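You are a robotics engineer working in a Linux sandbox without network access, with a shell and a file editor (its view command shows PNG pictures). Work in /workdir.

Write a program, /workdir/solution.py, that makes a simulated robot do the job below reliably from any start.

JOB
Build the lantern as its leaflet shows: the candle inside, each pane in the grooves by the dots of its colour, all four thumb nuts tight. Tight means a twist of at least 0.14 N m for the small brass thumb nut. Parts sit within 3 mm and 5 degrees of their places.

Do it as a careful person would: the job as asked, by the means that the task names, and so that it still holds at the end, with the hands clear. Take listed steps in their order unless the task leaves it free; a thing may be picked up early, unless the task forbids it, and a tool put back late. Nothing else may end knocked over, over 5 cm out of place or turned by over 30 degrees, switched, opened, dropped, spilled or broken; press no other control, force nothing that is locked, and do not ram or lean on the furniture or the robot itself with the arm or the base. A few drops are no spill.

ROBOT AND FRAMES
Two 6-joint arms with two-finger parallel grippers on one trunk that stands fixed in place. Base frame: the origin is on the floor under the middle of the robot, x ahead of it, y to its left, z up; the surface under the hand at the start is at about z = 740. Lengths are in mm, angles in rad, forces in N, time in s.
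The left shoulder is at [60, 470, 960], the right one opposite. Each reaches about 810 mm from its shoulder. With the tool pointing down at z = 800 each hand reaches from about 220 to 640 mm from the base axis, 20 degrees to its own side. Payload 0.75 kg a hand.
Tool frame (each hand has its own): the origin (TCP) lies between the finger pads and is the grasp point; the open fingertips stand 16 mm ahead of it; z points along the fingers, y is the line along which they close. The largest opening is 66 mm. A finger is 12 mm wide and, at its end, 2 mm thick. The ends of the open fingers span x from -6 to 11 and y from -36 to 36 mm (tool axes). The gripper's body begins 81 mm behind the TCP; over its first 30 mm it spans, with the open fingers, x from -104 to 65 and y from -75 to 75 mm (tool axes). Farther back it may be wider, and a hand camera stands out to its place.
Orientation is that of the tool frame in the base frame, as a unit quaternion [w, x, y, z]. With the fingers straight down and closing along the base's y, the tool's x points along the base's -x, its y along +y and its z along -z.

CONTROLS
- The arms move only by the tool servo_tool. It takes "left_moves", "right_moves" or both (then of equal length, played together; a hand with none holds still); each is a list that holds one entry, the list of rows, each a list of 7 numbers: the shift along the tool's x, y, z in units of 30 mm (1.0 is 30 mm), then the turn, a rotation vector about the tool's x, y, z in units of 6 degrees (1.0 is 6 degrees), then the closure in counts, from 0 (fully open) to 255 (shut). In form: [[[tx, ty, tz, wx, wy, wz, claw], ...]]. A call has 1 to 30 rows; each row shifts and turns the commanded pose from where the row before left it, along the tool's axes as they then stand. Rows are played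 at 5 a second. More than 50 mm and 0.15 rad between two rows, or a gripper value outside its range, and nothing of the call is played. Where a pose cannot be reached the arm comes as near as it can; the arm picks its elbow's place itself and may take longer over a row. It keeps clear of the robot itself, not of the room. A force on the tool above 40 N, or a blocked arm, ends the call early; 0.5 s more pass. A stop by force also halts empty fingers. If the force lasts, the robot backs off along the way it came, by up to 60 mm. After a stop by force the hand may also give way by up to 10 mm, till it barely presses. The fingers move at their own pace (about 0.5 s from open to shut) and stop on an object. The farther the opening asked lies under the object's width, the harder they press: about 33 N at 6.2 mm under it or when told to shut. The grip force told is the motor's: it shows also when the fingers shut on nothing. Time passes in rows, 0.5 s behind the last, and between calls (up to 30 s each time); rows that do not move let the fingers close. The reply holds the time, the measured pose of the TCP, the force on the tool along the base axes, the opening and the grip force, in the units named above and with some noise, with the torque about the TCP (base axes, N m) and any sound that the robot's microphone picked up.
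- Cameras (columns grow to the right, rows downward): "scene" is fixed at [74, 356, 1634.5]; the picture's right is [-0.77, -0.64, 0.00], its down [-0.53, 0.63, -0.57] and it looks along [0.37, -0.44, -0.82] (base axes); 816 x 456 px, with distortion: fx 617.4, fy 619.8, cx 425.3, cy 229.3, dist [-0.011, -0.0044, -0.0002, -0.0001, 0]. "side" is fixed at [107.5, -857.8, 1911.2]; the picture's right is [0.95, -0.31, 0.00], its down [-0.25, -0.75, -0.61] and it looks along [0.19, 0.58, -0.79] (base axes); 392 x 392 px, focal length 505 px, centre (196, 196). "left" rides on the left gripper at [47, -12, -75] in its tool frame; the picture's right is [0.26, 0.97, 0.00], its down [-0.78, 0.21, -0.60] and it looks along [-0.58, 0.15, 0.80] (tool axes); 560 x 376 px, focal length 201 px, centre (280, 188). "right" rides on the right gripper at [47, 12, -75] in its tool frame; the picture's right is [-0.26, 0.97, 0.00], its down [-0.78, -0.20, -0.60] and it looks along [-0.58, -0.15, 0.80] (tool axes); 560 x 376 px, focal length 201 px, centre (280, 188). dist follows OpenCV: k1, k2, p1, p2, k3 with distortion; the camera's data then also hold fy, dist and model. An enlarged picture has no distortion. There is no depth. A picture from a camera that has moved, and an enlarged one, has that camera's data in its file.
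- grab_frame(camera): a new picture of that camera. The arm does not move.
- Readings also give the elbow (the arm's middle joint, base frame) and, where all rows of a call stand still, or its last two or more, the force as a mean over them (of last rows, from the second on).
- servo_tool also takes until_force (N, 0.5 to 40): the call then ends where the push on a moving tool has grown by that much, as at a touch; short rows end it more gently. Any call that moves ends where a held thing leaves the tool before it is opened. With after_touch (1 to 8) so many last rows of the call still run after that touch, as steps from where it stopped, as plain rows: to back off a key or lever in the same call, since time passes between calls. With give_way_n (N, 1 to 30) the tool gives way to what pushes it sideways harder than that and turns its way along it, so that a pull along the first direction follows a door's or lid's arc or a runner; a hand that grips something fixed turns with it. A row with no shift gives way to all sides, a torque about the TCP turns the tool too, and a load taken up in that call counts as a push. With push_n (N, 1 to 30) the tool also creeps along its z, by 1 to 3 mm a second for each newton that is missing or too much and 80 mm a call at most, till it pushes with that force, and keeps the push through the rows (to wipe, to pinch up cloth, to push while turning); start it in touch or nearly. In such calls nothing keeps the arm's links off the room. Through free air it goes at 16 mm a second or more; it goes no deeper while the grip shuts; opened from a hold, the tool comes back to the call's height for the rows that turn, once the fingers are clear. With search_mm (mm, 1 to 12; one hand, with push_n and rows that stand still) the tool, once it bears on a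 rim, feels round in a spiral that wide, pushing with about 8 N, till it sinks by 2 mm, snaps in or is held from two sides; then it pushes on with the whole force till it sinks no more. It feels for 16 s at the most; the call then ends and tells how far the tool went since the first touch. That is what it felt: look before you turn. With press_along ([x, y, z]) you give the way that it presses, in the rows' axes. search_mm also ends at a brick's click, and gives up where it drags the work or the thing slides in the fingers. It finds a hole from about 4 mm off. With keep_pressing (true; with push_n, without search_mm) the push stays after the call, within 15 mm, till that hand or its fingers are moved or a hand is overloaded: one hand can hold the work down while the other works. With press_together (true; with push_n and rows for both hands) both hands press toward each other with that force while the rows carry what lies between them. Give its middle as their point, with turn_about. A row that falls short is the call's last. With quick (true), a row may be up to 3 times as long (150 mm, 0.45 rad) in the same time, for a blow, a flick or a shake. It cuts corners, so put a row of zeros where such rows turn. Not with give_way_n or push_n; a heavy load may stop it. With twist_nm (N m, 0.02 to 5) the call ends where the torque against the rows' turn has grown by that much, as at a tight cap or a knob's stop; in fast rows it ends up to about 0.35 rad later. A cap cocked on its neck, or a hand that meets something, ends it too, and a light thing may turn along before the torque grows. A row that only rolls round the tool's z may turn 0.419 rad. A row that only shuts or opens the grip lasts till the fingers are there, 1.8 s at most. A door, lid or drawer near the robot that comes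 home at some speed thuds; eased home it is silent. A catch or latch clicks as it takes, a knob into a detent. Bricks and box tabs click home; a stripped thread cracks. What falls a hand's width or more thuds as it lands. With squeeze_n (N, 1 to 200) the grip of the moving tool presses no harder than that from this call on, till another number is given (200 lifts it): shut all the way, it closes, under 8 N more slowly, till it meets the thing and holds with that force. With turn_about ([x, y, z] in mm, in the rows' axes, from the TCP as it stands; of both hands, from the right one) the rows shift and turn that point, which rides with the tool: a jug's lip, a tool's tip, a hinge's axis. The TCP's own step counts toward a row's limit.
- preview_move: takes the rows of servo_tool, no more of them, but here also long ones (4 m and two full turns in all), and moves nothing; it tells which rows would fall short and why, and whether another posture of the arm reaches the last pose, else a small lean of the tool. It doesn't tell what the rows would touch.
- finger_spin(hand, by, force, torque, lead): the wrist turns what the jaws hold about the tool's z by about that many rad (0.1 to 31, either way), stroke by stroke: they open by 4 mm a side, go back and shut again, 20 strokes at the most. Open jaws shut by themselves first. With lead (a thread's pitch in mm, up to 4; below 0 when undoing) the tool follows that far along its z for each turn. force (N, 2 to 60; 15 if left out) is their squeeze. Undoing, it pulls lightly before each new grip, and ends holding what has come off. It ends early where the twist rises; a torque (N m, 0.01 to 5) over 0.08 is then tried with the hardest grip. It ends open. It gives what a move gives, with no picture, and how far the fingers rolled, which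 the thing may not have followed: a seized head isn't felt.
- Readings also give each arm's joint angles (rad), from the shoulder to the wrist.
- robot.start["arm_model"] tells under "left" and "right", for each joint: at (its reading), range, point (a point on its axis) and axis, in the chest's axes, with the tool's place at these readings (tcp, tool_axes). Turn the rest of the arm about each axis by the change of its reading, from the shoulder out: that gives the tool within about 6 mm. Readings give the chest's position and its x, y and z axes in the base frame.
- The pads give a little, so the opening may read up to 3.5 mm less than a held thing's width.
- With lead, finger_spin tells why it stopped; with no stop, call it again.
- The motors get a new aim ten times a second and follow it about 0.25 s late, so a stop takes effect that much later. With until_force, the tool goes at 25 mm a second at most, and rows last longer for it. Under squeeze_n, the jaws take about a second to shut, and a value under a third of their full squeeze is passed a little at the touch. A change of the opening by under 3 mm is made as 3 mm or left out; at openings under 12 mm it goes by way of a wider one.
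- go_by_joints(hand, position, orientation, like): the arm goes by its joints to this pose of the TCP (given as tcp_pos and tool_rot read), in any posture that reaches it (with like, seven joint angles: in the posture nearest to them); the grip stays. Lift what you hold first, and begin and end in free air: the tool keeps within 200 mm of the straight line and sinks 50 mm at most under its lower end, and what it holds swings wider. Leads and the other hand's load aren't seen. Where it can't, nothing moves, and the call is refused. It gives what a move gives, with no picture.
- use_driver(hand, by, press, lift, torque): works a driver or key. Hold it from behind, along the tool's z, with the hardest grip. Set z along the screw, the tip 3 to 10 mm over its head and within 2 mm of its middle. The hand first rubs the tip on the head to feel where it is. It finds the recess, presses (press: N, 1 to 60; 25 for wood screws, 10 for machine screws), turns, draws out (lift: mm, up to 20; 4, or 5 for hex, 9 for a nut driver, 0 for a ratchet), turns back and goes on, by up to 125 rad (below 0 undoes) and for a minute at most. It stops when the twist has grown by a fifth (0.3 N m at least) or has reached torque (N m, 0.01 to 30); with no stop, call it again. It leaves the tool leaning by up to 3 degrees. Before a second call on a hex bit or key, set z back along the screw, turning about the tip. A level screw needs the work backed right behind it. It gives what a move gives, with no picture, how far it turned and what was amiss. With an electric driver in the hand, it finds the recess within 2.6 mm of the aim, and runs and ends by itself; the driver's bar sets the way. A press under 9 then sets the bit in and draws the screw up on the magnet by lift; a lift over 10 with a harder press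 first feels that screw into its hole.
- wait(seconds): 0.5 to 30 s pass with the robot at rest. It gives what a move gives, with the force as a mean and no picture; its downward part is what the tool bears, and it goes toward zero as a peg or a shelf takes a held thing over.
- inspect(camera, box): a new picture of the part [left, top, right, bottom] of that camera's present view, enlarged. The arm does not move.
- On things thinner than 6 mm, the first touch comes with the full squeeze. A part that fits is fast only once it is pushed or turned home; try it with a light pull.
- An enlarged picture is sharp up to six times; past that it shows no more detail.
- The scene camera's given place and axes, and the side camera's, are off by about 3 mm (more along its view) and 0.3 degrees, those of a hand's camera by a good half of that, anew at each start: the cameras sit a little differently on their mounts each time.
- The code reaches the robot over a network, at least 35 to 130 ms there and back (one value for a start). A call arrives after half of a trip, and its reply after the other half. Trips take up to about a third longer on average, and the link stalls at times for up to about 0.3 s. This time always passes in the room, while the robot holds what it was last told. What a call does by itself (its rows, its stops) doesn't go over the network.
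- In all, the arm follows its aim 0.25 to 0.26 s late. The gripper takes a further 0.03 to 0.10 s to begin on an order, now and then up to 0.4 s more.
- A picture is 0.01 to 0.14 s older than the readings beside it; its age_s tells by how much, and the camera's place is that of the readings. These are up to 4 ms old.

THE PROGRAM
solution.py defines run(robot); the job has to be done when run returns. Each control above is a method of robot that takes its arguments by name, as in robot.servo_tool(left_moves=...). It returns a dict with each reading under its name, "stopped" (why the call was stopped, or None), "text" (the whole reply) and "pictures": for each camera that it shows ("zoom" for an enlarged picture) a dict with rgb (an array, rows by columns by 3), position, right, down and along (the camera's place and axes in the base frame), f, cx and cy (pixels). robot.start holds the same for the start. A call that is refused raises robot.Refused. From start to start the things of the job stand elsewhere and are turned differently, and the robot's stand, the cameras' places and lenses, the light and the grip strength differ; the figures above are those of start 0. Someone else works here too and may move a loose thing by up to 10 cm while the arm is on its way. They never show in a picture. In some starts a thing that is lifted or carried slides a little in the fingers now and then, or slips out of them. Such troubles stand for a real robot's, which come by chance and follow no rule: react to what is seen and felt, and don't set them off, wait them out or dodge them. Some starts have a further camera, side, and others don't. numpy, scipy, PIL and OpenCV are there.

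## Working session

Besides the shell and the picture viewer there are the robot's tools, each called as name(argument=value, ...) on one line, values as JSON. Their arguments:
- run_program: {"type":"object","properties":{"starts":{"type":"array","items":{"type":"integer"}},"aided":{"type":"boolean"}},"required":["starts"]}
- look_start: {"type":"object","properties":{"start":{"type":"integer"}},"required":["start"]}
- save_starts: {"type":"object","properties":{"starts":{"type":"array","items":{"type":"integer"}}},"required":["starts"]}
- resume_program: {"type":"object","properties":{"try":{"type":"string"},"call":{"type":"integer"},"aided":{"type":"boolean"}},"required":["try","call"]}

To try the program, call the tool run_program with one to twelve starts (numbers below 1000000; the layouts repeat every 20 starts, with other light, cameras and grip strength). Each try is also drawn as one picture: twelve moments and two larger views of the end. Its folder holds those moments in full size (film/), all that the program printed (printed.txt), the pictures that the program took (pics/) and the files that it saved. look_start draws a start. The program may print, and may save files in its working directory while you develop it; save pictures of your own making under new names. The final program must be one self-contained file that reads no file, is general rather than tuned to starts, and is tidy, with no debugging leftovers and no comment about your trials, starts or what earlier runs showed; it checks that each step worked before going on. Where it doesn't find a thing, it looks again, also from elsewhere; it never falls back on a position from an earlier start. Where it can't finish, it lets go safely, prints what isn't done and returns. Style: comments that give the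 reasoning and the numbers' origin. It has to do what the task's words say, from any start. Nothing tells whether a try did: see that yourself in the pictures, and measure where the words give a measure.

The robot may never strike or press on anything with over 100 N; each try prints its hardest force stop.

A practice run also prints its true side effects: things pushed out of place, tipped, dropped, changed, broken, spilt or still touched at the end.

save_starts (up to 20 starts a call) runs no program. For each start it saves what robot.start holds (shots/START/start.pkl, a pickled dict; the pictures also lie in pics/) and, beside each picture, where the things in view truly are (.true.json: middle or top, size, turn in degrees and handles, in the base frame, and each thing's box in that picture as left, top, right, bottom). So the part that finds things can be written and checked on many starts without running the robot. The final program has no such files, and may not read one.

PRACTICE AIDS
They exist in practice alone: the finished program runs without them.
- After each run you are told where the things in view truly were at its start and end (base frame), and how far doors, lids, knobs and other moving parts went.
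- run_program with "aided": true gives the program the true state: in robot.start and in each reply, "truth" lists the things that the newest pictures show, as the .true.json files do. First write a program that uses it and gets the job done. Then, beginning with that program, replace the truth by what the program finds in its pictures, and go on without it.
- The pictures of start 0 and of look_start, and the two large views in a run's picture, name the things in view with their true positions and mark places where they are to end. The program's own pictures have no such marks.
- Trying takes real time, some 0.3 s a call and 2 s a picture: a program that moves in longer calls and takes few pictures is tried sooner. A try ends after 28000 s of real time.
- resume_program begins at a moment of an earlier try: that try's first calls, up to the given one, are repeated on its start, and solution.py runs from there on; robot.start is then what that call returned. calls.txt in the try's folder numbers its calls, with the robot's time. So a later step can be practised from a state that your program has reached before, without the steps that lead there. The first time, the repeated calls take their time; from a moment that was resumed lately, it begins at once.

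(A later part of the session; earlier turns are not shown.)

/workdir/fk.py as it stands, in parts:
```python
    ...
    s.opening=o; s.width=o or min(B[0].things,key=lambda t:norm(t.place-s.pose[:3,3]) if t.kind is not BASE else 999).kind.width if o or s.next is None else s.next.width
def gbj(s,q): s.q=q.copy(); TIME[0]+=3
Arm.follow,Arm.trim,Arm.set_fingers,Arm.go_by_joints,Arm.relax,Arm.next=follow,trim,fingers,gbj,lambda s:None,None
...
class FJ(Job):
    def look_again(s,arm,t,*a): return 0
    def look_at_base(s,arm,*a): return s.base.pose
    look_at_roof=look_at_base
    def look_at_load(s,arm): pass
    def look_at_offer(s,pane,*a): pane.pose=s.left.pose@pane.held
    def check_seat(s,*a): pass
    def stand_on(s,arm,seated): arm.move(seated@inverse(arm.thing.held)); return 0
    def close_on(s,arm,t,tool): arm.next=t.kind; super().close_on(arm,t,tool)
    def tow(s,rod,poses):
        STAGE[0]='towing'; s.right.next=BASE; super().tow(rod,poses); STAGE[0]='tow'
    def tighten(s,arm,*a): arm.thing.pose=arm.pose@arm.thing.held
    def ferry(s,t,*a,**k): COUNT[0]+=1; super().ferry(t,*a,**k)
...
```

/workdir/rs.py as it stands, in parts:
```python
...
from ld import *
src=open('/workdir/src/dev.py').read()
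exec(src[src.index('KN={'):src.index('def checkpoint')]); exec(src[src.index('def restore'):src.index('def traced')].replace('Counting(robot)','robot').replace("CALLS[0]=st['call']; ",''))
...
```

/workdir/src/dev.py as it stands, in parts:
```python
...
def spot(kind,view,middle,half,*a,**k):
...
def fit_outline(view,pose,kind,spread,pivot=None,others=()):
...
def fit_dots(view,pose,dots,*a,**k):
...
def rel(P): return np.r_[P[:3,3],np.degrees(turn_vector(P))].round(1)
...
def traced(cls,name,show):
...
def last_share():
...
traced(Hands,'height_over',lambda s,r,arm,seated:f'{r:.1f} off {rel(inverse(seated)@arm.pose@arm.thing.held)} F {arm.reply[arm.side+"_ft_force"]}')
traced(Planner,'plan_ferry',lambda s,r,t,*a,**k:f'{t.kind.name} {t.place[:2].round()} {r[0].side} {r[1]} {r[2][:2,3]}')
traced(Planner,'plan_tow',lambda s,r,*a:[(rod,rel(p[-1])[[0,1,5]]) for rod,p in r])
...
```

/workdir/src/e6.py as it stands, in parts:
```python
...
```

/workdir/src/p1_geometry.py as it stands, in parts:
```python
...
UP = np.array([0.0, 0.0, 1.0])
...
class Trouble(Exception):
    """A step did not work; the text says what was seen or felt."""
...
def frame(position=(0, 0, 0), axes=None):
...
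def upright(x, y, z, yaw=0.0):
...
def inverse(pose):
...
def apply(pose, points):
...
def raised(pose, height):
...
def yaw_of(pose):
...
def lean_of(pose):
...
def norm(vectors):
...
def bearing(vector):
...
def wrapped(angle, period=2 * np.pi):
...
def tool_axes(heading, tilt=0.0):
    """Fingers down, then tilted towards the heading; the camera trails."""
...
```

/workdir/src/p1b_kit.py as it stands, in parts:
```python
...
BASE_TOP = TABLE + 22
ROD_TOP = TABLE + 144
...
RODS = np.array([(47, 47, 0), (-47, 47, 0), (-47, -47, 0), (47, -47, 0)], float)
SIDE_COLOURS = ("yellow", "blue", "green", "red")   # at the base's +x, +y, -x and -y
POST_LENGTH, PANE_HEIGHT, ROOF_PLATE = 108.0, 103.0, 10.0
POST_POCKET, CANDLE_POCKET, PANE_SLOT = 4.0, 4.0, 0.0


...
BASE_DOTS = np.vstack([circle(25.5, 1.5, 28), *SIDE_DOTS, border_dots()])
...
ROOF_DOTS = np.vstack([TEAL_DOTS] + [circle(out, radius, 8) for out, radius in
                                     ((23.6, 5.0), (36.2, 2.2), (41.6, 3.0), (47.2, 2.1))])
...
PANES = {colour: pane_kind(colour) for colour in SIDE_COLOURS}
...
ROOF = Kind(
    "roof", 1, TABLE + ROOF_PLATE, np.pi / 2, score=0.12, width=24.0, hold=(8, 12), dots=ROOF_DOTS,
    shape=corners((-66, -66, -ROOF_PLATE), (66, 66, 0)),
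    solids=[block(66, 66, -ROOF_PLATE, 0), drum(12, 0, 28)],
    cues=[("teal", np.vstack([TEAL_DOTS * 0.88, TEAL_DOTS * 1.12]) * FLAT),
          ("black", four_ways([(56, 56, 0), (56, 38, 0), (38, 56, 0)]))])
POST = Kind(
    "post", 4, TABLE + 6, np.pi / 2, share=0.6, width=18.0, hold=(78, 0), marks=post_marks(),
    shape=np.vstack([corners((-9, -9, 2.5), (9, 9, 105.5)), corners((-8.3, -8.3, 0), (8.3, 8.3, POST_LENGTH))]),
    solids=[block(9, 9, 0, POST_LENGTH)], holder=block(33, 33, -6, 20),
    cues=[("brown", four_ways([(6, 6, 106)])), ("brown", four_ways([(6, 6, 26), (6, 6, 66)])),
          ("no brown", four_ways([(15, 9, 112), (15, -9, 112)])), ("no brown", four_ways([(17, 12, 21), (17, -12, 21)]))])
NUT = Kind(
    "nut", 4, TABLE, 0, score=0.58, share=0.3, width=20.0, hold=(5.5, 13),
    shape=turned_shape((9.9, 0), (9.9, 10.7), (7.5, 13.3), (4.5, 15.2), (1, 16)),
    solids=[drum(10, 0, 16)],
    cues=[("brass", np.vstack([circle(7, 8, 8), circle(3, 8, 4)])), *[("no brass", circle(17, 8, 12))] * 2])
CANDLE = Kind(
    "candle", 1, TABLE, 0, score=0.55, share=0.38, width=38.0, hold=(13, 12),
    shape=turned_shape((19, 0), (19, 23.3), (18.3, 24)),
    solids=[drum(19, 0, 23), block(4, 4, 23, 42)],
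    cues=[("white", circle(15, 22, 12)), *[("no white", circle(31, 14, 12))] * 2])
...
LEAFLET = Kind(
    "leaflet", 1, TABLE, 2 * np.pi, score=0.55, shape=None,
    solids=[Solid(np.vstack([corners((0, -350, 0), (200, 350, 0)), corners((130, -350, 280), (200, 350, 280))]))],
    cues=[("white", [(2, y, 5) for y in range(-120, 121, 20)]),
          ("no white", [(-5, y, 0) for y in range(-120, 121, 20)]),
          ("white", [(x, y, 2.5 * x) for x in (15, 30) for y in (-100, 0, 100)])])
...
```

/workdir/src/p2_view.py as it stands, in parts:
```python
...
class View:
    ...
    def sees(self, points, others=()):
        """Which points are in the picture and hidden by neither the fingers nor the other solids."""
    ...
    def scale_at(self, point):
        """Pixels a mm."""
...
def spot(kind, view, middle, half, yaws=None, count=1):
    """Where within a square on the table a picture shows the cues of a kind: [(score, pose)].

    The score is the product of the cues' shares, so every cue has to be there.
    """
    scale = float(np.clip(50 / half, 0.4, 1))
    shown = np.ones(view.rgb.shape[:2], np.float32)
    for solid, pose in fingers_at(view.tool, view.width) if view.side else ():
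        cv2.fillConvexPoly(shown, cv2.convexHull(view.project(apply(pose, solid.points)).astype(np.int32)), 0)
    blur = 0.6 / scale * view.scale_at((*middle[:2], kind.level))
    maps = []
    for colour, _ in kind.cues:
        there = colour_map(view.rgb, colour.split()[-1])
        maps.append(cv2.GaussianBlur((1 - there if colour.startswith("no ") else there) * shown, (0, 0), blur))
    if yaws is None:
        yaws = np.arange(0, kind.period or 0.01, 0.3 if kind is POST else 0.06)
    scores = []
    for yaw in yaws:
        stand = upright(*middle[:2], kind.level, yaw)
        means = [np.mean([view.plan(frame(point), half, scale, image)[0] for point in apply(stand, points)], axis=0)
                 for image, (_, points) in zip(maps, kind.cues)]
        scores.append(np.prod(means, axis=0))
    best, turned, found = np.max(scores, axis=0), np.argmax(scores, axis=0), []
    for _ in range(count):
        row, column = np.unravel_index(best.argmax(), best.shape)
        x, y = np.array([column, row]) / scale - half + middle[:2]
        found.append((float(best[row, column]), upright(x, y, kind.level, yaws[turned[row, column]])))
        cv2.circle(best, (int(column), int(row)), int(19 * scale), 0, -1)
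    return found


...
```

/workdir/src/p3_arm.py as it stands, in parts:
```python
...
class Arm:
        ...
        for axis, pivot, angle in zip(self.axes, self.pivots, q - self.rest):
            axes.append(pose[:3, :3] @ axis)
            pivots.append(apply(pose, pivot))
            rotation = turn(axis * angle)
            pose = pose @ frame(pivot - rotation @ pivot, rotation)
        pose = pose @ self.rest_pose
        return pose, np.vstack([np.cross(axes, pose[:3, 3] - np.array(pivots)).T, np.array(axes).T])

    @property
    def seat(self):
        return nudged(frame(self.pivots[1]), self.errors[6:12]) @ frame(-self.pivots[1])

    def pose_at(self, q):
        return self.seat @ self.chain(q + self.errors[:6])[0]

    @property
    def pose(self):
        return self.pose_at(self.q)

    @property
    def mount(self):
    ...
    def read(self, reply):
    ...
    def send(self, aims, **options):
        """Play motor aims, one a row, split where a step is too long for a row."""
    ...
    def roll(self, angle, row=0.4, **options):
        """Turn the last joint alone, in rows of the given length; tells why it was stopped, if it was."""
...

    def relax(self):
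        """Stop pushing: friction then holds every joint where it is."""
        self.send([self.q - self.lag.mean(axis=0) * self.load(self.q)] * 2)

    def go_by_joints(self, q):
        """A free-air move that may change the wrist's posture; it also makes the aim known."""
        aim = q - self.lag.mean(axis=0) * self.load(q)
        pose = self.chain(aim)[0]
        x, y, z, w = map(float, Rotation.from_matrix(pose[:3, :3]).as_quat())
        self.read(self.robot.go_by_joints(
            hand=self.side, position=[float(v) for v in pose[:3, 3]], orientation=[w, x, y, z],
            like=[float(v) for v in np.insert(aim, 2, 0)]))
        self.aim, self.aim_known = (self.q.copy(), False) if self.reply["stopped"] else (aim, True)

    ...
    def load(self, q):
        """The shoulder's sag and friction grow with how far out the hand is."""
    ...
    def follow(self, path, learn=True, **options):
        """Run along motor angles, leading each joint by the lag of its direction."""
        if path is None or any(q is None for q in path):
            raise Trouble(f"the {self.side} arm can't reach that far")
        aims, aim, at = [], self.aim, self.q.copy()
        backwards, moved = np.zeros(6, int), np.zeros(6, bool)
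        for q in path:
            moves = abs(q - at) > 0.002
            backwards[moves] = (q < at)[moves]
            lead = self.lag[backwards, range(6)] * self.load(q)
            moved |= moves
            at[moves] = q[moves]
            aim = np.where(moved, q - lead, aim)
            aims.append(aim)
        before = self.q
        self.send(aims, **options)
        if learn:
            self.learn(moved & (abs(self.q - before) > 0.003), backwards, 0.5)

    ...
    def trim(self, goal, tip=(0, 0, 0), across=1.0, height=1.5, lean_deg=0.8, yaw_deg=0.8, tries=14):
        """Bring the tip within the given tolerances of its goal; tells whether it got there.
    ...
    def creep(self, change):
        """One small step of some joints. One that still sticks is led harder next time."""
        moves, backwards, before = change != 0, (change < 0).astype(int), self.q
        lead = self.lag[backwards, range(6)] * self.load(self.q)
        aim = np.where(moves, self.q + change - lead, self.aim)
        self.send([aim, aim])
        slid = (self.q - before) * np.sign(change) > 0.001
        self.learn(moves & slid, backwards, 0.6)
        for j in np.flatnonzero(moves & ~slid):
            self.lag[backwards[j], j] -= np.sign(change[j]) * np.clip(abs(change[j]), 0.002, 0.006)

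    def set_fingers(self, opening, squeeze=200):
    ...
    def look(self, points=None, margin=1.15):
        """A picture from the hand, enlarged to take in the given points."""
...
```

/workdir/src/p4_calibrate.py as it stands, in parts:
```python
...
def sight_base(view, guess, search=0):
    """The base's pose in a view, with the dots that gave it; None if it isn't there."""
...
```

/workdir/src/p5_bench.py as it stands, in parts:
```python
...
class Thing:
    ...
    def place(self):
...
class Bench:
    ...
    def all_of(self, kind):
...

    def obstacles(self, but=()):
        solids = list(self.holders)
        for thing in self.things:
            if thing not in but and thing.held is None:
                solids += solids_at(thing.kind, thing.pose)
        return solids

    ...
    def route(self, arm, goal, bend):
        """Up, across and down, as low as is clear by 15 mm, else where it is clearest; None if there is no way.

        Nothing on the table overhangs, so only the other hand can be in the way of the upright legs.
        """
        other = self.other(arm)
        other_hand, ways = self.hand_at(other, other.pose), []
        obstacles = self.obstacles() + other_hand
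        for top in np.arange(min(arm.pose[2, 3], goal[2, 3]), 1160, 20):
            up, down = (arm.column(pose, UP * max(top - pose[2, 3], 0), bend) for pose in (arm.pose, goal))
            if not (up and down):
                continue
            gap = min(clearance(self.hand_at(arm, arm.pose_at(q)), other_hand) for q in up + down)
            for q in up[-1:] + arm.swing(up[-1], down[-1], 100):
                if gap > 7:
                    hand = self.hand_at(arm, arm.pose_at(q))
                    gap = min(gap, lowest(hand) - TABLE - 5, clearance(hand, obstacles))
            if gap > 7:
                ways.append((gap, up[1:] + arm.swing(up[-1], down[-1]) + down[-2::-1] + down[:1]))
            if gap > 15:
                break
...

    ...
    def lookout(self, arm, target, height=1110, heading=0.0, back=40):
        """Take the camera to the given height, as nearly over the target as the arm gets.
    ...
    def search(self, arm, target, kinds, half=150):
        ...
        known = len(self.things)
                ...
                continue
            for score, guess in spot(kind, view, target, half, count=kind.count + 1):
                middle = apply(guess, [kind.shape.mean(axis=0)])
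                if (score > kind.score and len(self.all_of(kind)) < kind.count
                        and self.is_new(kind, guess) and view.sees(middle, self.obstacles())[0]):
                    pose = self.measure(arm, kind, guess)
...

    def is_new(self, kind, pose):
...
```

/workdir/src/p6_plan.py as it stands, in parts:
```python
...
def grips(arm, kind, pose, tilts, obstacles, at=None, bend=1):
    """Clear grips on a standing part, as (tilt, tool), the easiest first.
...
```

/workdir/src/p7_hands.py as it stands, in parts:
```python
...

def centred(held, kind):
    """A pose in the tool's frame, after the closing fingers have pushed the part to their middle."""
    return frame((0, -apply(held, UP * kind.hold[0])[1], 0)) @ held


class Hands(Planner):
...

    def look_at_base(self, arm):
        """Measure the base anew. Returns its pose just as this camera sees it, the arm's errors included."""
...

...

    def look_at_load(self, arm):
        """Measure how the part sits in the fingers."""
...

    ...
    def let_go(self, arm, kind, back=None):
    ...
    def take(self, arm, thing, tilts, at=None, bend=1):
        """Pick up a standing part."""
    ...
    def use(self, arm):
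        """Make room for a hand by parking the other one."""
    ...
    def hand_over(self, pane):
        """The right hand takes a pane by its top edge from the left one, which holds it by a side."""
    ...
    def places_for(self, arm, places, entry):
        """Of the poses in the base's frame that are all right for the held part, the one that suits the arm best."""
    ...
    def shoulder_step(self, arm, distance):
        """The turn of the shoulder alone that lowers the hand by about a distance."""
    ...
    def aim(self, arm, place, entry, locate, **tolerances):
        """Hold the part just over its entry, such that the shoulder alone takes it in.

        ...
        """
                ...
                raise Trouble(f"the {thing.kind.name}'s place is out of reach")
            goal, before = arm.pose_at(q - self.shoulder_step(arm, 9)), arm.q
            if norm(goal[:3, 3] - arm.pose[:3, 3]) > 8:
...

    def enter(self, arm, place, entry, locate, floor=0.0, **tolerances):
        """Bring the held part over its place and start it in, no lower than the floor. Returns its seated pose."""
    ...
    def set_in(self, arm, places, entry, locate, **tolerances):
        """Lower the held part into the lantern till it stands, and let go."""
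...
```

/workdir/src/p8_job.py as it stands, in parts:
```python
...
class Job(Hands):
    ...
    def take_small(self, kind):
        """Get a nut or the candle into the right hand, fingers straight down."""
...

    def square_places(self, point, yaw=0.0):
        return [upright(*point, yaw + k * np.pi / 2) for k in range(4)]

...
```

View /workdir/v/a.png

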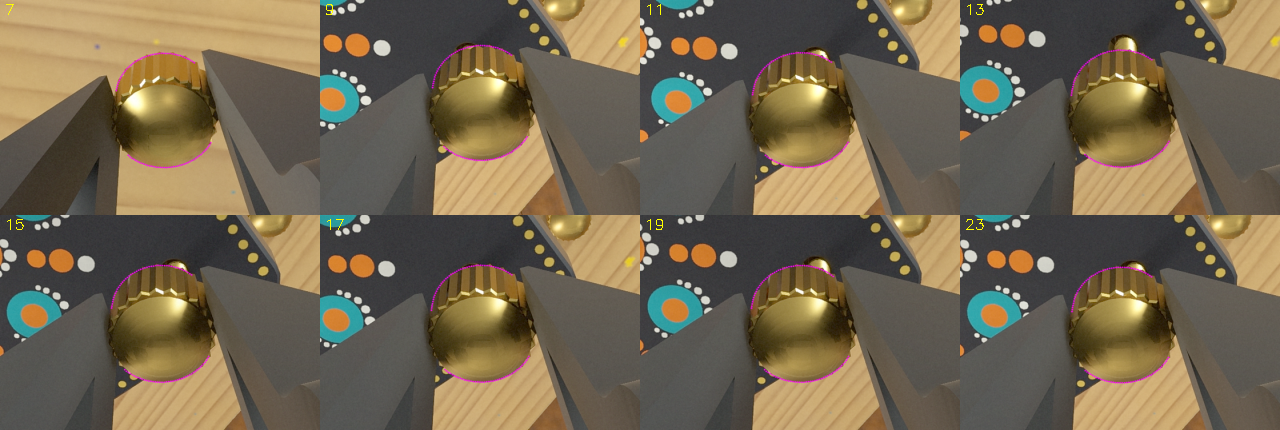

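```bash
cd /workdir
python3 - <<'E'
p='src/p2_view.py'; s=open(p).read()
s=s.replace('''"""Where within a square on the table a picture shows the cues of a kind: [(score, pose)].''','''"""Where within a level square a picture shows the cues of a kind: [(score, pose)].''')
s=s.replace("view.scale_at((*middle[:2], kind.level))","view.scale_at(middle)").replace("stand = upright(*middle[:2], kind.level, yaw)","stand = upright(*middle, yaw)").replace("upright(x, y, kind.level, yaws[","upright(x, y, middle[2], yaws[")
open(p,'w').write(s)
p='src/p5_bench.py'; s=open(p).read()
s=s.replace('''                continue
            if kind is LEAFLET:
                score, pose = spot(kind, view, target, half,''','''                continue
            middle = np.r_[target[:2], kind.level]
            if kind is LEAFLET:
                score, pose = spot(kind, view, middle, half,''')
s=s.replace('''spot(kind, view, target, half, count=kind.count + 1):
                middle = apply(guess, [kind.shape.mean(axis=0)])
                if (score > kind.score and len(self.all_of(kind)) < kind.count
                        and self.is_new(kind, guess) and view.sees(middle, self.obstacles())[0]):''','''spot(kind, view, middle, half, count=kind.count + 1):
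                if (score > kind.score and len(self.all_of(kind)) < kind.count and self.is_new(kind, guess)
                        and view.sees(apply(guess, [kind.shape.mean(axis=0)]), self.obstacles())[0]):''')
open(p,'w').write(s)

p='src/p3_arm.py'; s=open(p).read()
s=s.replace('''    def relax(self):
        """Stop pushing: friction then holds every joint where it is."""
        self.send([self.q - self.lag.mean(axis=0) * self.load(self.q)] * 2)
''','''    def easy_aim(self, q):
        """The aim that neither pushes nor pulls, so that friction holds every joint where it is."""
        return q - self.lag.mean(axis=0) * self.load(q)

    def relax(self):
        self.send([self.easy_aim(self.q)] * 2)
''')
s=s.replace("aim = q - self.lag.mean(axis=0) * self.load(q)\n","aim = self.easy_aim(q)\n")
s=s.replace("aims, aim, at = [], self.aim, self.q.copy()","aims, aim, at = [], self.easy_aim(self.q), self.q.copy()")
s=s.replace("aim = np.where(moves, self.q + change - lead, self.aim)","aim = np.where(moves, self.q + change - lead, self.easy_aim(self.q))")
open(p,'w').write(s)

p='src/p7_hands.py'; s=open(p).read()
old=s[s.index("    def look_at_base(self"):s.index("    def look_at_load(self")]
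new='''    def note_base(self, pose):
        """The base has been seen at this pose; what is fitted to it goes along."""
        change = upright(*pose[:2, 3], BASE_TOP, yaw_of(pose)) @ inverse(self.base.pose)
        for thing in self.things:
            if thing.fitted or thing is self.base:
                thing.pose = change @ thing.pose

    def look_at_base(self, arm):
        """Measure the base anew. Returns its pose just as this camera sees it, the arm's errors included."""
        view = arm.look(apply(self.base.pose, RODS * 1.4), 1.15)
        found = fit_dots(view, self.base.pose, BASE_DOTS) or sight_base(view, self.base.pose, 40)
        if not found:
            raise Trouble("the base's dots don't show")
        self.note_base(found[0])
        return found[0]

    def look_at_roof(self, arm):
        """The same by the dots of the fitted roof, which hides the base from above."""
        pose = self.roof.pose
        view = arm.look(apply(pose, RODS * 1.1), 1.15)
        found = fit_dots(view, pose, ROOF_DOTS, least=10) or fit_dots(
            view, spot(ROOF, view, pose[:3, 3], 30, yaw_of(pose) + np.arange(-7, 8) * 0.05)[0][1], ROOF_DOTS, least=10)
        if not found:
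            raise Trouble("the roof's dots don't show")
        base = found[0] @ inverse(pose) @ self.base.pose
        self.note_base(base)
        return base

    def visit_base(self, arm):
        """Measure the base from over a corner, where two rows of its dots show even with the panes in."""
        heading = 0.45 + wrapped(yaw_of(self.base.pose) + np.pi / 4 - 0.45, np.pi / 2)
        self.lookout(arm, self.base.place + UP * 40, 1050, heading, back=150)
        if not self.roof.fitted:
            return self.look_at_base(arm)
        # The roof has a millimetre of play on the rods, so the two are measured apart.
        roof = self.look_at_roof(arm) @ inverse(self.base.pose) @ self.roof.pose
        if abs(roof[2, 3] - ROOF_TOP) > 2 or lean_of(roof) > 0.025:
            raise Trouble("the roof doesn't lie flat on the posts")
        base = self.look_at_base(arm)
        self.roof.pose = upright(*roof[:2, 3], ROOF_TOP, yaw_of(roof))
        return base

'''
s=s.replace(old,new)
s=s.replace("goal, before = arm.pose_at(q - self.shoulder_step(arm, 9)), arm.q","goal, before = arm.pose_at(q - self.shoulder_step(arm, 7)), arm.q")
s+='''    # --- the nuts ---

    def grip_nut_anew(self, arm, nut):
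        """Let go of a nut on its rod, turn the wrist back, and take it again in the middle of the pads."""
        arm.set_fingers(NUT.width + 12)
        arm.roll(-WRIST_TURN - arm.aim[5])
        view = arm.look(apply(nut.pose, NUT.shape), 2)
        nut.pose, share = fit_outline(view, nut.pose, NUT, (2, 2, 0.7, 0, 0, 0))
        if share < 0.4:
            raise Trouble("the nut doesn't show on its rod")
        # The fingertips stay 2.5 mm over the roof, so that the knurled rim ends up between the pads.
        goal = frame((*nut.place[:2], ROOF_TOP + 18.5), tool_axes(bearing(arm.pose[:3, 1]) - np.pi / 2))
        if norm(goal[:3, 3] - arm.pose[:3, 3]) > 2:
            arm.trim(goal, across=0.8, height=1.0, lean_deg=1.5, yaw_deg=9)
            arm.relax()
        arm.set_fingers(0)
        if arm.width < NUT.width - 3:
            raise Trouble("the fingers missed the nut on its rod")

    def twist(self, arm):
        """Turn the nut on in small steps, till the pads slip; tells the torque that it then holds."""
        readings = []
        for _ in range(5):
            arm.roll(0.1)
            readings.append(-arm.pose[:3, 2] @ arm.reply[arm.side + "_ft_torque"])
        return np.mean(readings[2:]) - WRIST_FRICTION

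    def screw_down(self, arm, nut):
        """Run a nut down in strokes of the wrist, and tighten it as hard as the fingers can. Tells the torque."""
        torque = 0.0
        for _ in range(14):
            before = arm.q[5]
            stiff = arm.roll(WRIST_TURN - arm.aim[5], twist_nm=0.08)
            nut.pose[2, 3] = max(nut.place[2] - PITCH * (arm.q[5] - before) / (2 * np.pi), ROOF_TOP)
            self.grip_nut_anew(arm, nut)
            if stiff and nut.place[2] < ROOF_TOP + 1.5:
                for _ in range(3):
                    torque = self.twist(arm)
                    if torque > TIGHT * 1.15:
                        return torque
                    self.grip_nut_anew(arm, nut)
                if torque > TIGHT:
                    return torque
        raise Trouble(f"a nut holds only {torque:.2f} N m")

'''
s=s.replace('''

def centred(held, kind):''','''WRIST_TURN = 2.85       # to either side, just inside the last joint's range
WRIST_FRICTION = 0.025  # N m, as read while that joint turns freely


def centred(held, kind):''',1)
open(p,'w').write(s)

p='src/p1b_kit.py'; s=open(p).read()
s=s.replace('''POST_POCKET, CANDLE_POCKET, PANE_SLOT = 4.0, 4.0, 0.0
''','''POCKET = 4.0            # depth of those for the posts and the candle
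POST_TOP = BASE_TOP - POCKET + POST_LENGTH
ROOF_TOP = POST_TOP + ROOF_PLATE
NUT_START = 4.0         # a nut meets its thread this far over the roof, six turns from its seat
PITCH = 0.7
TIGHT = 0.14            # N m, from the job
''')
open(p,'w').write(s)
p='src/p5_bench.py'; s=open(p).read()
s=s.replace('''    def obstacles(self, but=()):''','''    @property
    def roof(self):
        return self.all_of(ROOF)[0]

    def obstacles(self, but=()):''')
open(p,'w').write(s)

p='src/p8_job.py'; s=open(p).read()
s=s[:s.index("    def square_places(self")]+'''    def square_places(self, point):
        return [upright(*point, k * np.pi / 2) for k in range(4)]

    def free_rod(self, kind):
        """The farthest rod that has no part of this kind yet."""
        free = [rod for rod in RODS if all(norm((thing.place - apply(self.base.pose, rod))[:2]) > 20
                                           for thing in self.all_of(kind) if thing.fitted)]
        return max(free, key=lambda rod: norm(apply(self.base.pose, rod) - self.right.shoulder))

    def set_candle(self):
        self.take_small(CANDLE)
        # The gripper passes between the rods only square to them.
        return self.set_in(self.right, self.square_places(-UP * POCKET), POCKET - 1, self.look_at_base,
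                           across=0.9, lean_deg=1.5, yaw_deg=3)

    def set_post(self):
        rod = self.free_rod(POST)
        post = min((p for p in self.all_of(POST) if not p.fitted), key=lambda p: norm(p.place - self.right.shoulder))
        self.use(self.right)
        self.take(self.right, post, (0, 0.12, 0.25))
        return self.set_in(self.right, self.square_places(rod - UP * POCKET), ROD_TOP - 2 - BASE_TOP + POCKET,
                           self.look_at_base, across=0.9, lean_deg=0.8, yaw_deg=1.5)

    def set_pane(self, colour):
        kind = PANES[colour]
        pane = self.all_of(kind)[0]
        # By the edge nearest the robot, with the fingers almost level and the wrist bent up.
        by_side = ((1.2, 1.36, 1.05), (-33, 66), -1)
        if any(grips(self.left, kind, pane.pose, by_side[0], self.obstacles([pane]), *by_side[1:])):
            self.use(self.left)
            self.take(self.left, pane, *by_side)
            self.hand_over(pane)
        else:
            self.use(self.right)
            self.take(self.right, pane, (0, 0.3, 0.5, 0.65), (20, kind.hold[0]))
        self.use(self.right)
        side = upright(0, 0, 0, SIDE_COLOURS.index(colour) * np.pi / 2)
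        places = [side @ upright(47, 0, 0, yaw) for yaw in (np.pi / 2, -np.pi / 2)]
        return self.set_in(self.right, places, POST_TOP - 2 - BASE_TOP, self.look_at_base,
                           across=0.8, lean_deg=0.8, yaw_deg=0.8)

    def set_roof(self):
        arm = self.right
        self.use(arm)
        self.visit_base(arm)
        self.take(arm, self.roof, (0,))
        return self.set_in(arm, self.square_places(UP * (ROOF_TOP - BASE_TOP)), ROD_TOP - 2 - POST_TOP,
                           lambda arm: self.base.pose, across=0.7, lean_deg=0.7, yaw_deg=0.6)

    def set_nut(self):
        arm, rod = self.right, self.free_rod(NUT)
        self.use(arm)
        self.visit_base(arm)
        nut = self.take_small(NUT)
        # The camera is over the roof then, beside the knob.
        places = [upright(*rod[:2], ROOF_TOP - BASE_TOP, bearing(rod) + yaw) for yaw in (1.2, -1.2)]
        entry = ROD_TOP - 1 - ROOF_TOP
        seated = self.enter(arm, self.places_for(arm, places, entry), entry, self.look_at_roof, NUT_START,
                            across=0.6, lean_deg=1.0, yaw_deg=9)
        arm.relax()
        nut.pose, nut.held, nut.fitted, arm.thing = upright(*raised(seated, NUT_START)[:3, 3]), None, True, None
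        torque = self.screw_down(arm, nut)
        self.let_go(arm, NUT)
        return torque

'''
open(p,'w').write(s)
p='src/dev.py'; s=open(p).read()
s=s.replace("traced(Planner,'plan_ferry'","""traced(Hands,'look_at_roof',lambda s,r,arm:f'{rel(r)} {last_share()}')
traced(Hands,'twist',lambda s,r,arm:f'{r:.3f} w {arm.width} grip {arm.reply["right_grip_force"]}')
traced(Hands,'grip_nut_anew',lambda s,r,arm,nut:f'{nut.place.round(1)} in hand {apply(inverse(arm.pose),nut.place).round(1)} w {arm.width} {last_share()}')
traced(Planner,'plan_ferry'""")
open(p,'w').write(s)
E
grep -n "POST_POCKET\|CANDLE_POCKET\|PANE_SLOT" src/*.py; sed -i 's/def tighten(s,arm,\*a).*/def screw_down(s,arm,nut): arm.move(frame((*nut.place[:2],ROOF_TOP+18.5),arm.pose[:3,:3]))/; s/^    look_at_roof=look_at_base/    look_at_roof=look_at_base/' fk.py; sed -i 's/def gbj(s,q): s.q=q.copy()/def gbj(s,q): s.aim_known=True; s.q=q.copy()/' fk.py; ./bk.sh nuts; (python3 fk.py 0 1 2 3 4 5 6 7 8 9 & python3 fk.py 10 11 12 13 14 15 16 17 18 19; wait) 2>&1 | cut -c1-250
```

```text
src/e7.py:20:    nut=b.take_small(NUT); top=POST_LENGTH-POST_POCKET+ROOF_PLATE
10 !! green Trouble('the right hand has no free way to [364.  50. 935.]') set_pane hand_over travel ferries 4 sim 303 cpu 17 {}
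0 ok ferries 3 sim 651 cpu 34 {}
11 ok ferries 4 sim 653 cpu 32 {}
12 !! green Trouble('the right hand has no free way to [334.  10. 935.]') set_pane hand_over travel ferries 2 sim 252 cpu 13 {}
1 ok ferries 3 sim 639 cpu 29 {}
2 !! yellow Trouble('the right hand has no free way to [310.  20. 936.]') set_pane hand_over travel ferries 5 sim 447 cpu 23 {}
3 !! green Trouble('the right hand has no free way to [364.  50. 935.]') set_pane hand_over travel ferries 3 sim 275 cpu 13 {}
4 !! towing Trouble('the right hand has no clear grip on the base') tow tow ferries 3 sim 63 cpu 21 {}
13 ok ferries 9 sim 793 cpu 62 {'nut1': (-1, 'r', [332.0, -209.0, 799.0])}
5 ok ferries 2 sim 617 cpu 22 {'nut3': (-1, 'r', [480.0, -229.0, 795.0])}
14 ok ferries 7 sim 766 cpu 31 {}
15 !! towing Trouble('the right hand has no clear grip on the base') tow tow ferries 3 sim 72 cpu 7 {}
6 !! yellow Trouble('the right hand has no free way to [310.  20. 936.]') set_pane hand_over travel ferries 2 sim 378 cpu 20 {}
16 ok ferries 5 sim 645 cpu 22 {'nut1': (2, 'r', [524.0, -346.0, 795.0]), 'nut2': (0, 'r', [423.0, -336.0, 773.0])}
7 ok ferries 5 sim 677 cpu 22 {}
8 ok ferries 6 sim 682 cpu 22 {}
17 ok ferries 6 sim 712 cpu 35 {}
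18 !! yellow Trouble('the right hand has no free way to [310.  20. 936.]') set_pane hand_over travel ferries 4 sim 412 cpu 22 {}
9 ok ferries 6 sim 715 cpu 41 {}
19 !! yellow Trouble('the right hand has no free way to [364.  50. 935.]') set_pane hand_over travel ferries 5 sim 433 cpu 30 {}
```

```bash
cd /workdir && wc -l src/*.py && cat build.sh res.sh
```

```text
    81 src/dev.py
    38 src/e1.py
    31 src/e2.py
    14 src/e3.py
    60 src/e4.py
     8 src/e5.py
    10 src/e6.py
    56 src/e7.py
   148 src/p1_geometry.py
   152 src/p1b_kit.py
   258 src/p2_view.py
   322 src/p3_arm.py
   118 src/p4_calibrate.py
   233 src/p5_bench.py
   187 src/p6_plan.py
   341 src/p7_hands.py
   143 src/p8_job.py
     4 src/state.py
    74 src/v0.py
    80 src/x0.py
  2358 total
#!/bin/bash
# build.sh [dev files...]
cd /workdir; cat $(ls src/p*.py | LC_ALL=C sort -t_ -k1,1) "$@" > solution.py
python3 -m py_compile solution.py
#!/bin/bash
# res.sh RUN CHECKPOINT [COUNT] : builds solution.py that resumes after the checkpoint; prints the call number
cd /workdir; python3 - "$@" <<'P'
import sys,base64,pickle
raw=open(f'runs/{sys.argv[1]}/ck_{sys.argv[2]}.pkl','rb').read()
open('src/state.py','w').write(f"import base64\nSTATE={base64.b64encode(raw)!r}\nAFTER={sys.argv[2]!r}\nCOUNT={sys.argv[3] if len(sys.argv)>3 else 99}\n"); print('call',pickle.loads(raw)['call'])
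P
./build.sh src/dev.py src/state.py ${DEV:-src/e6.py}
```

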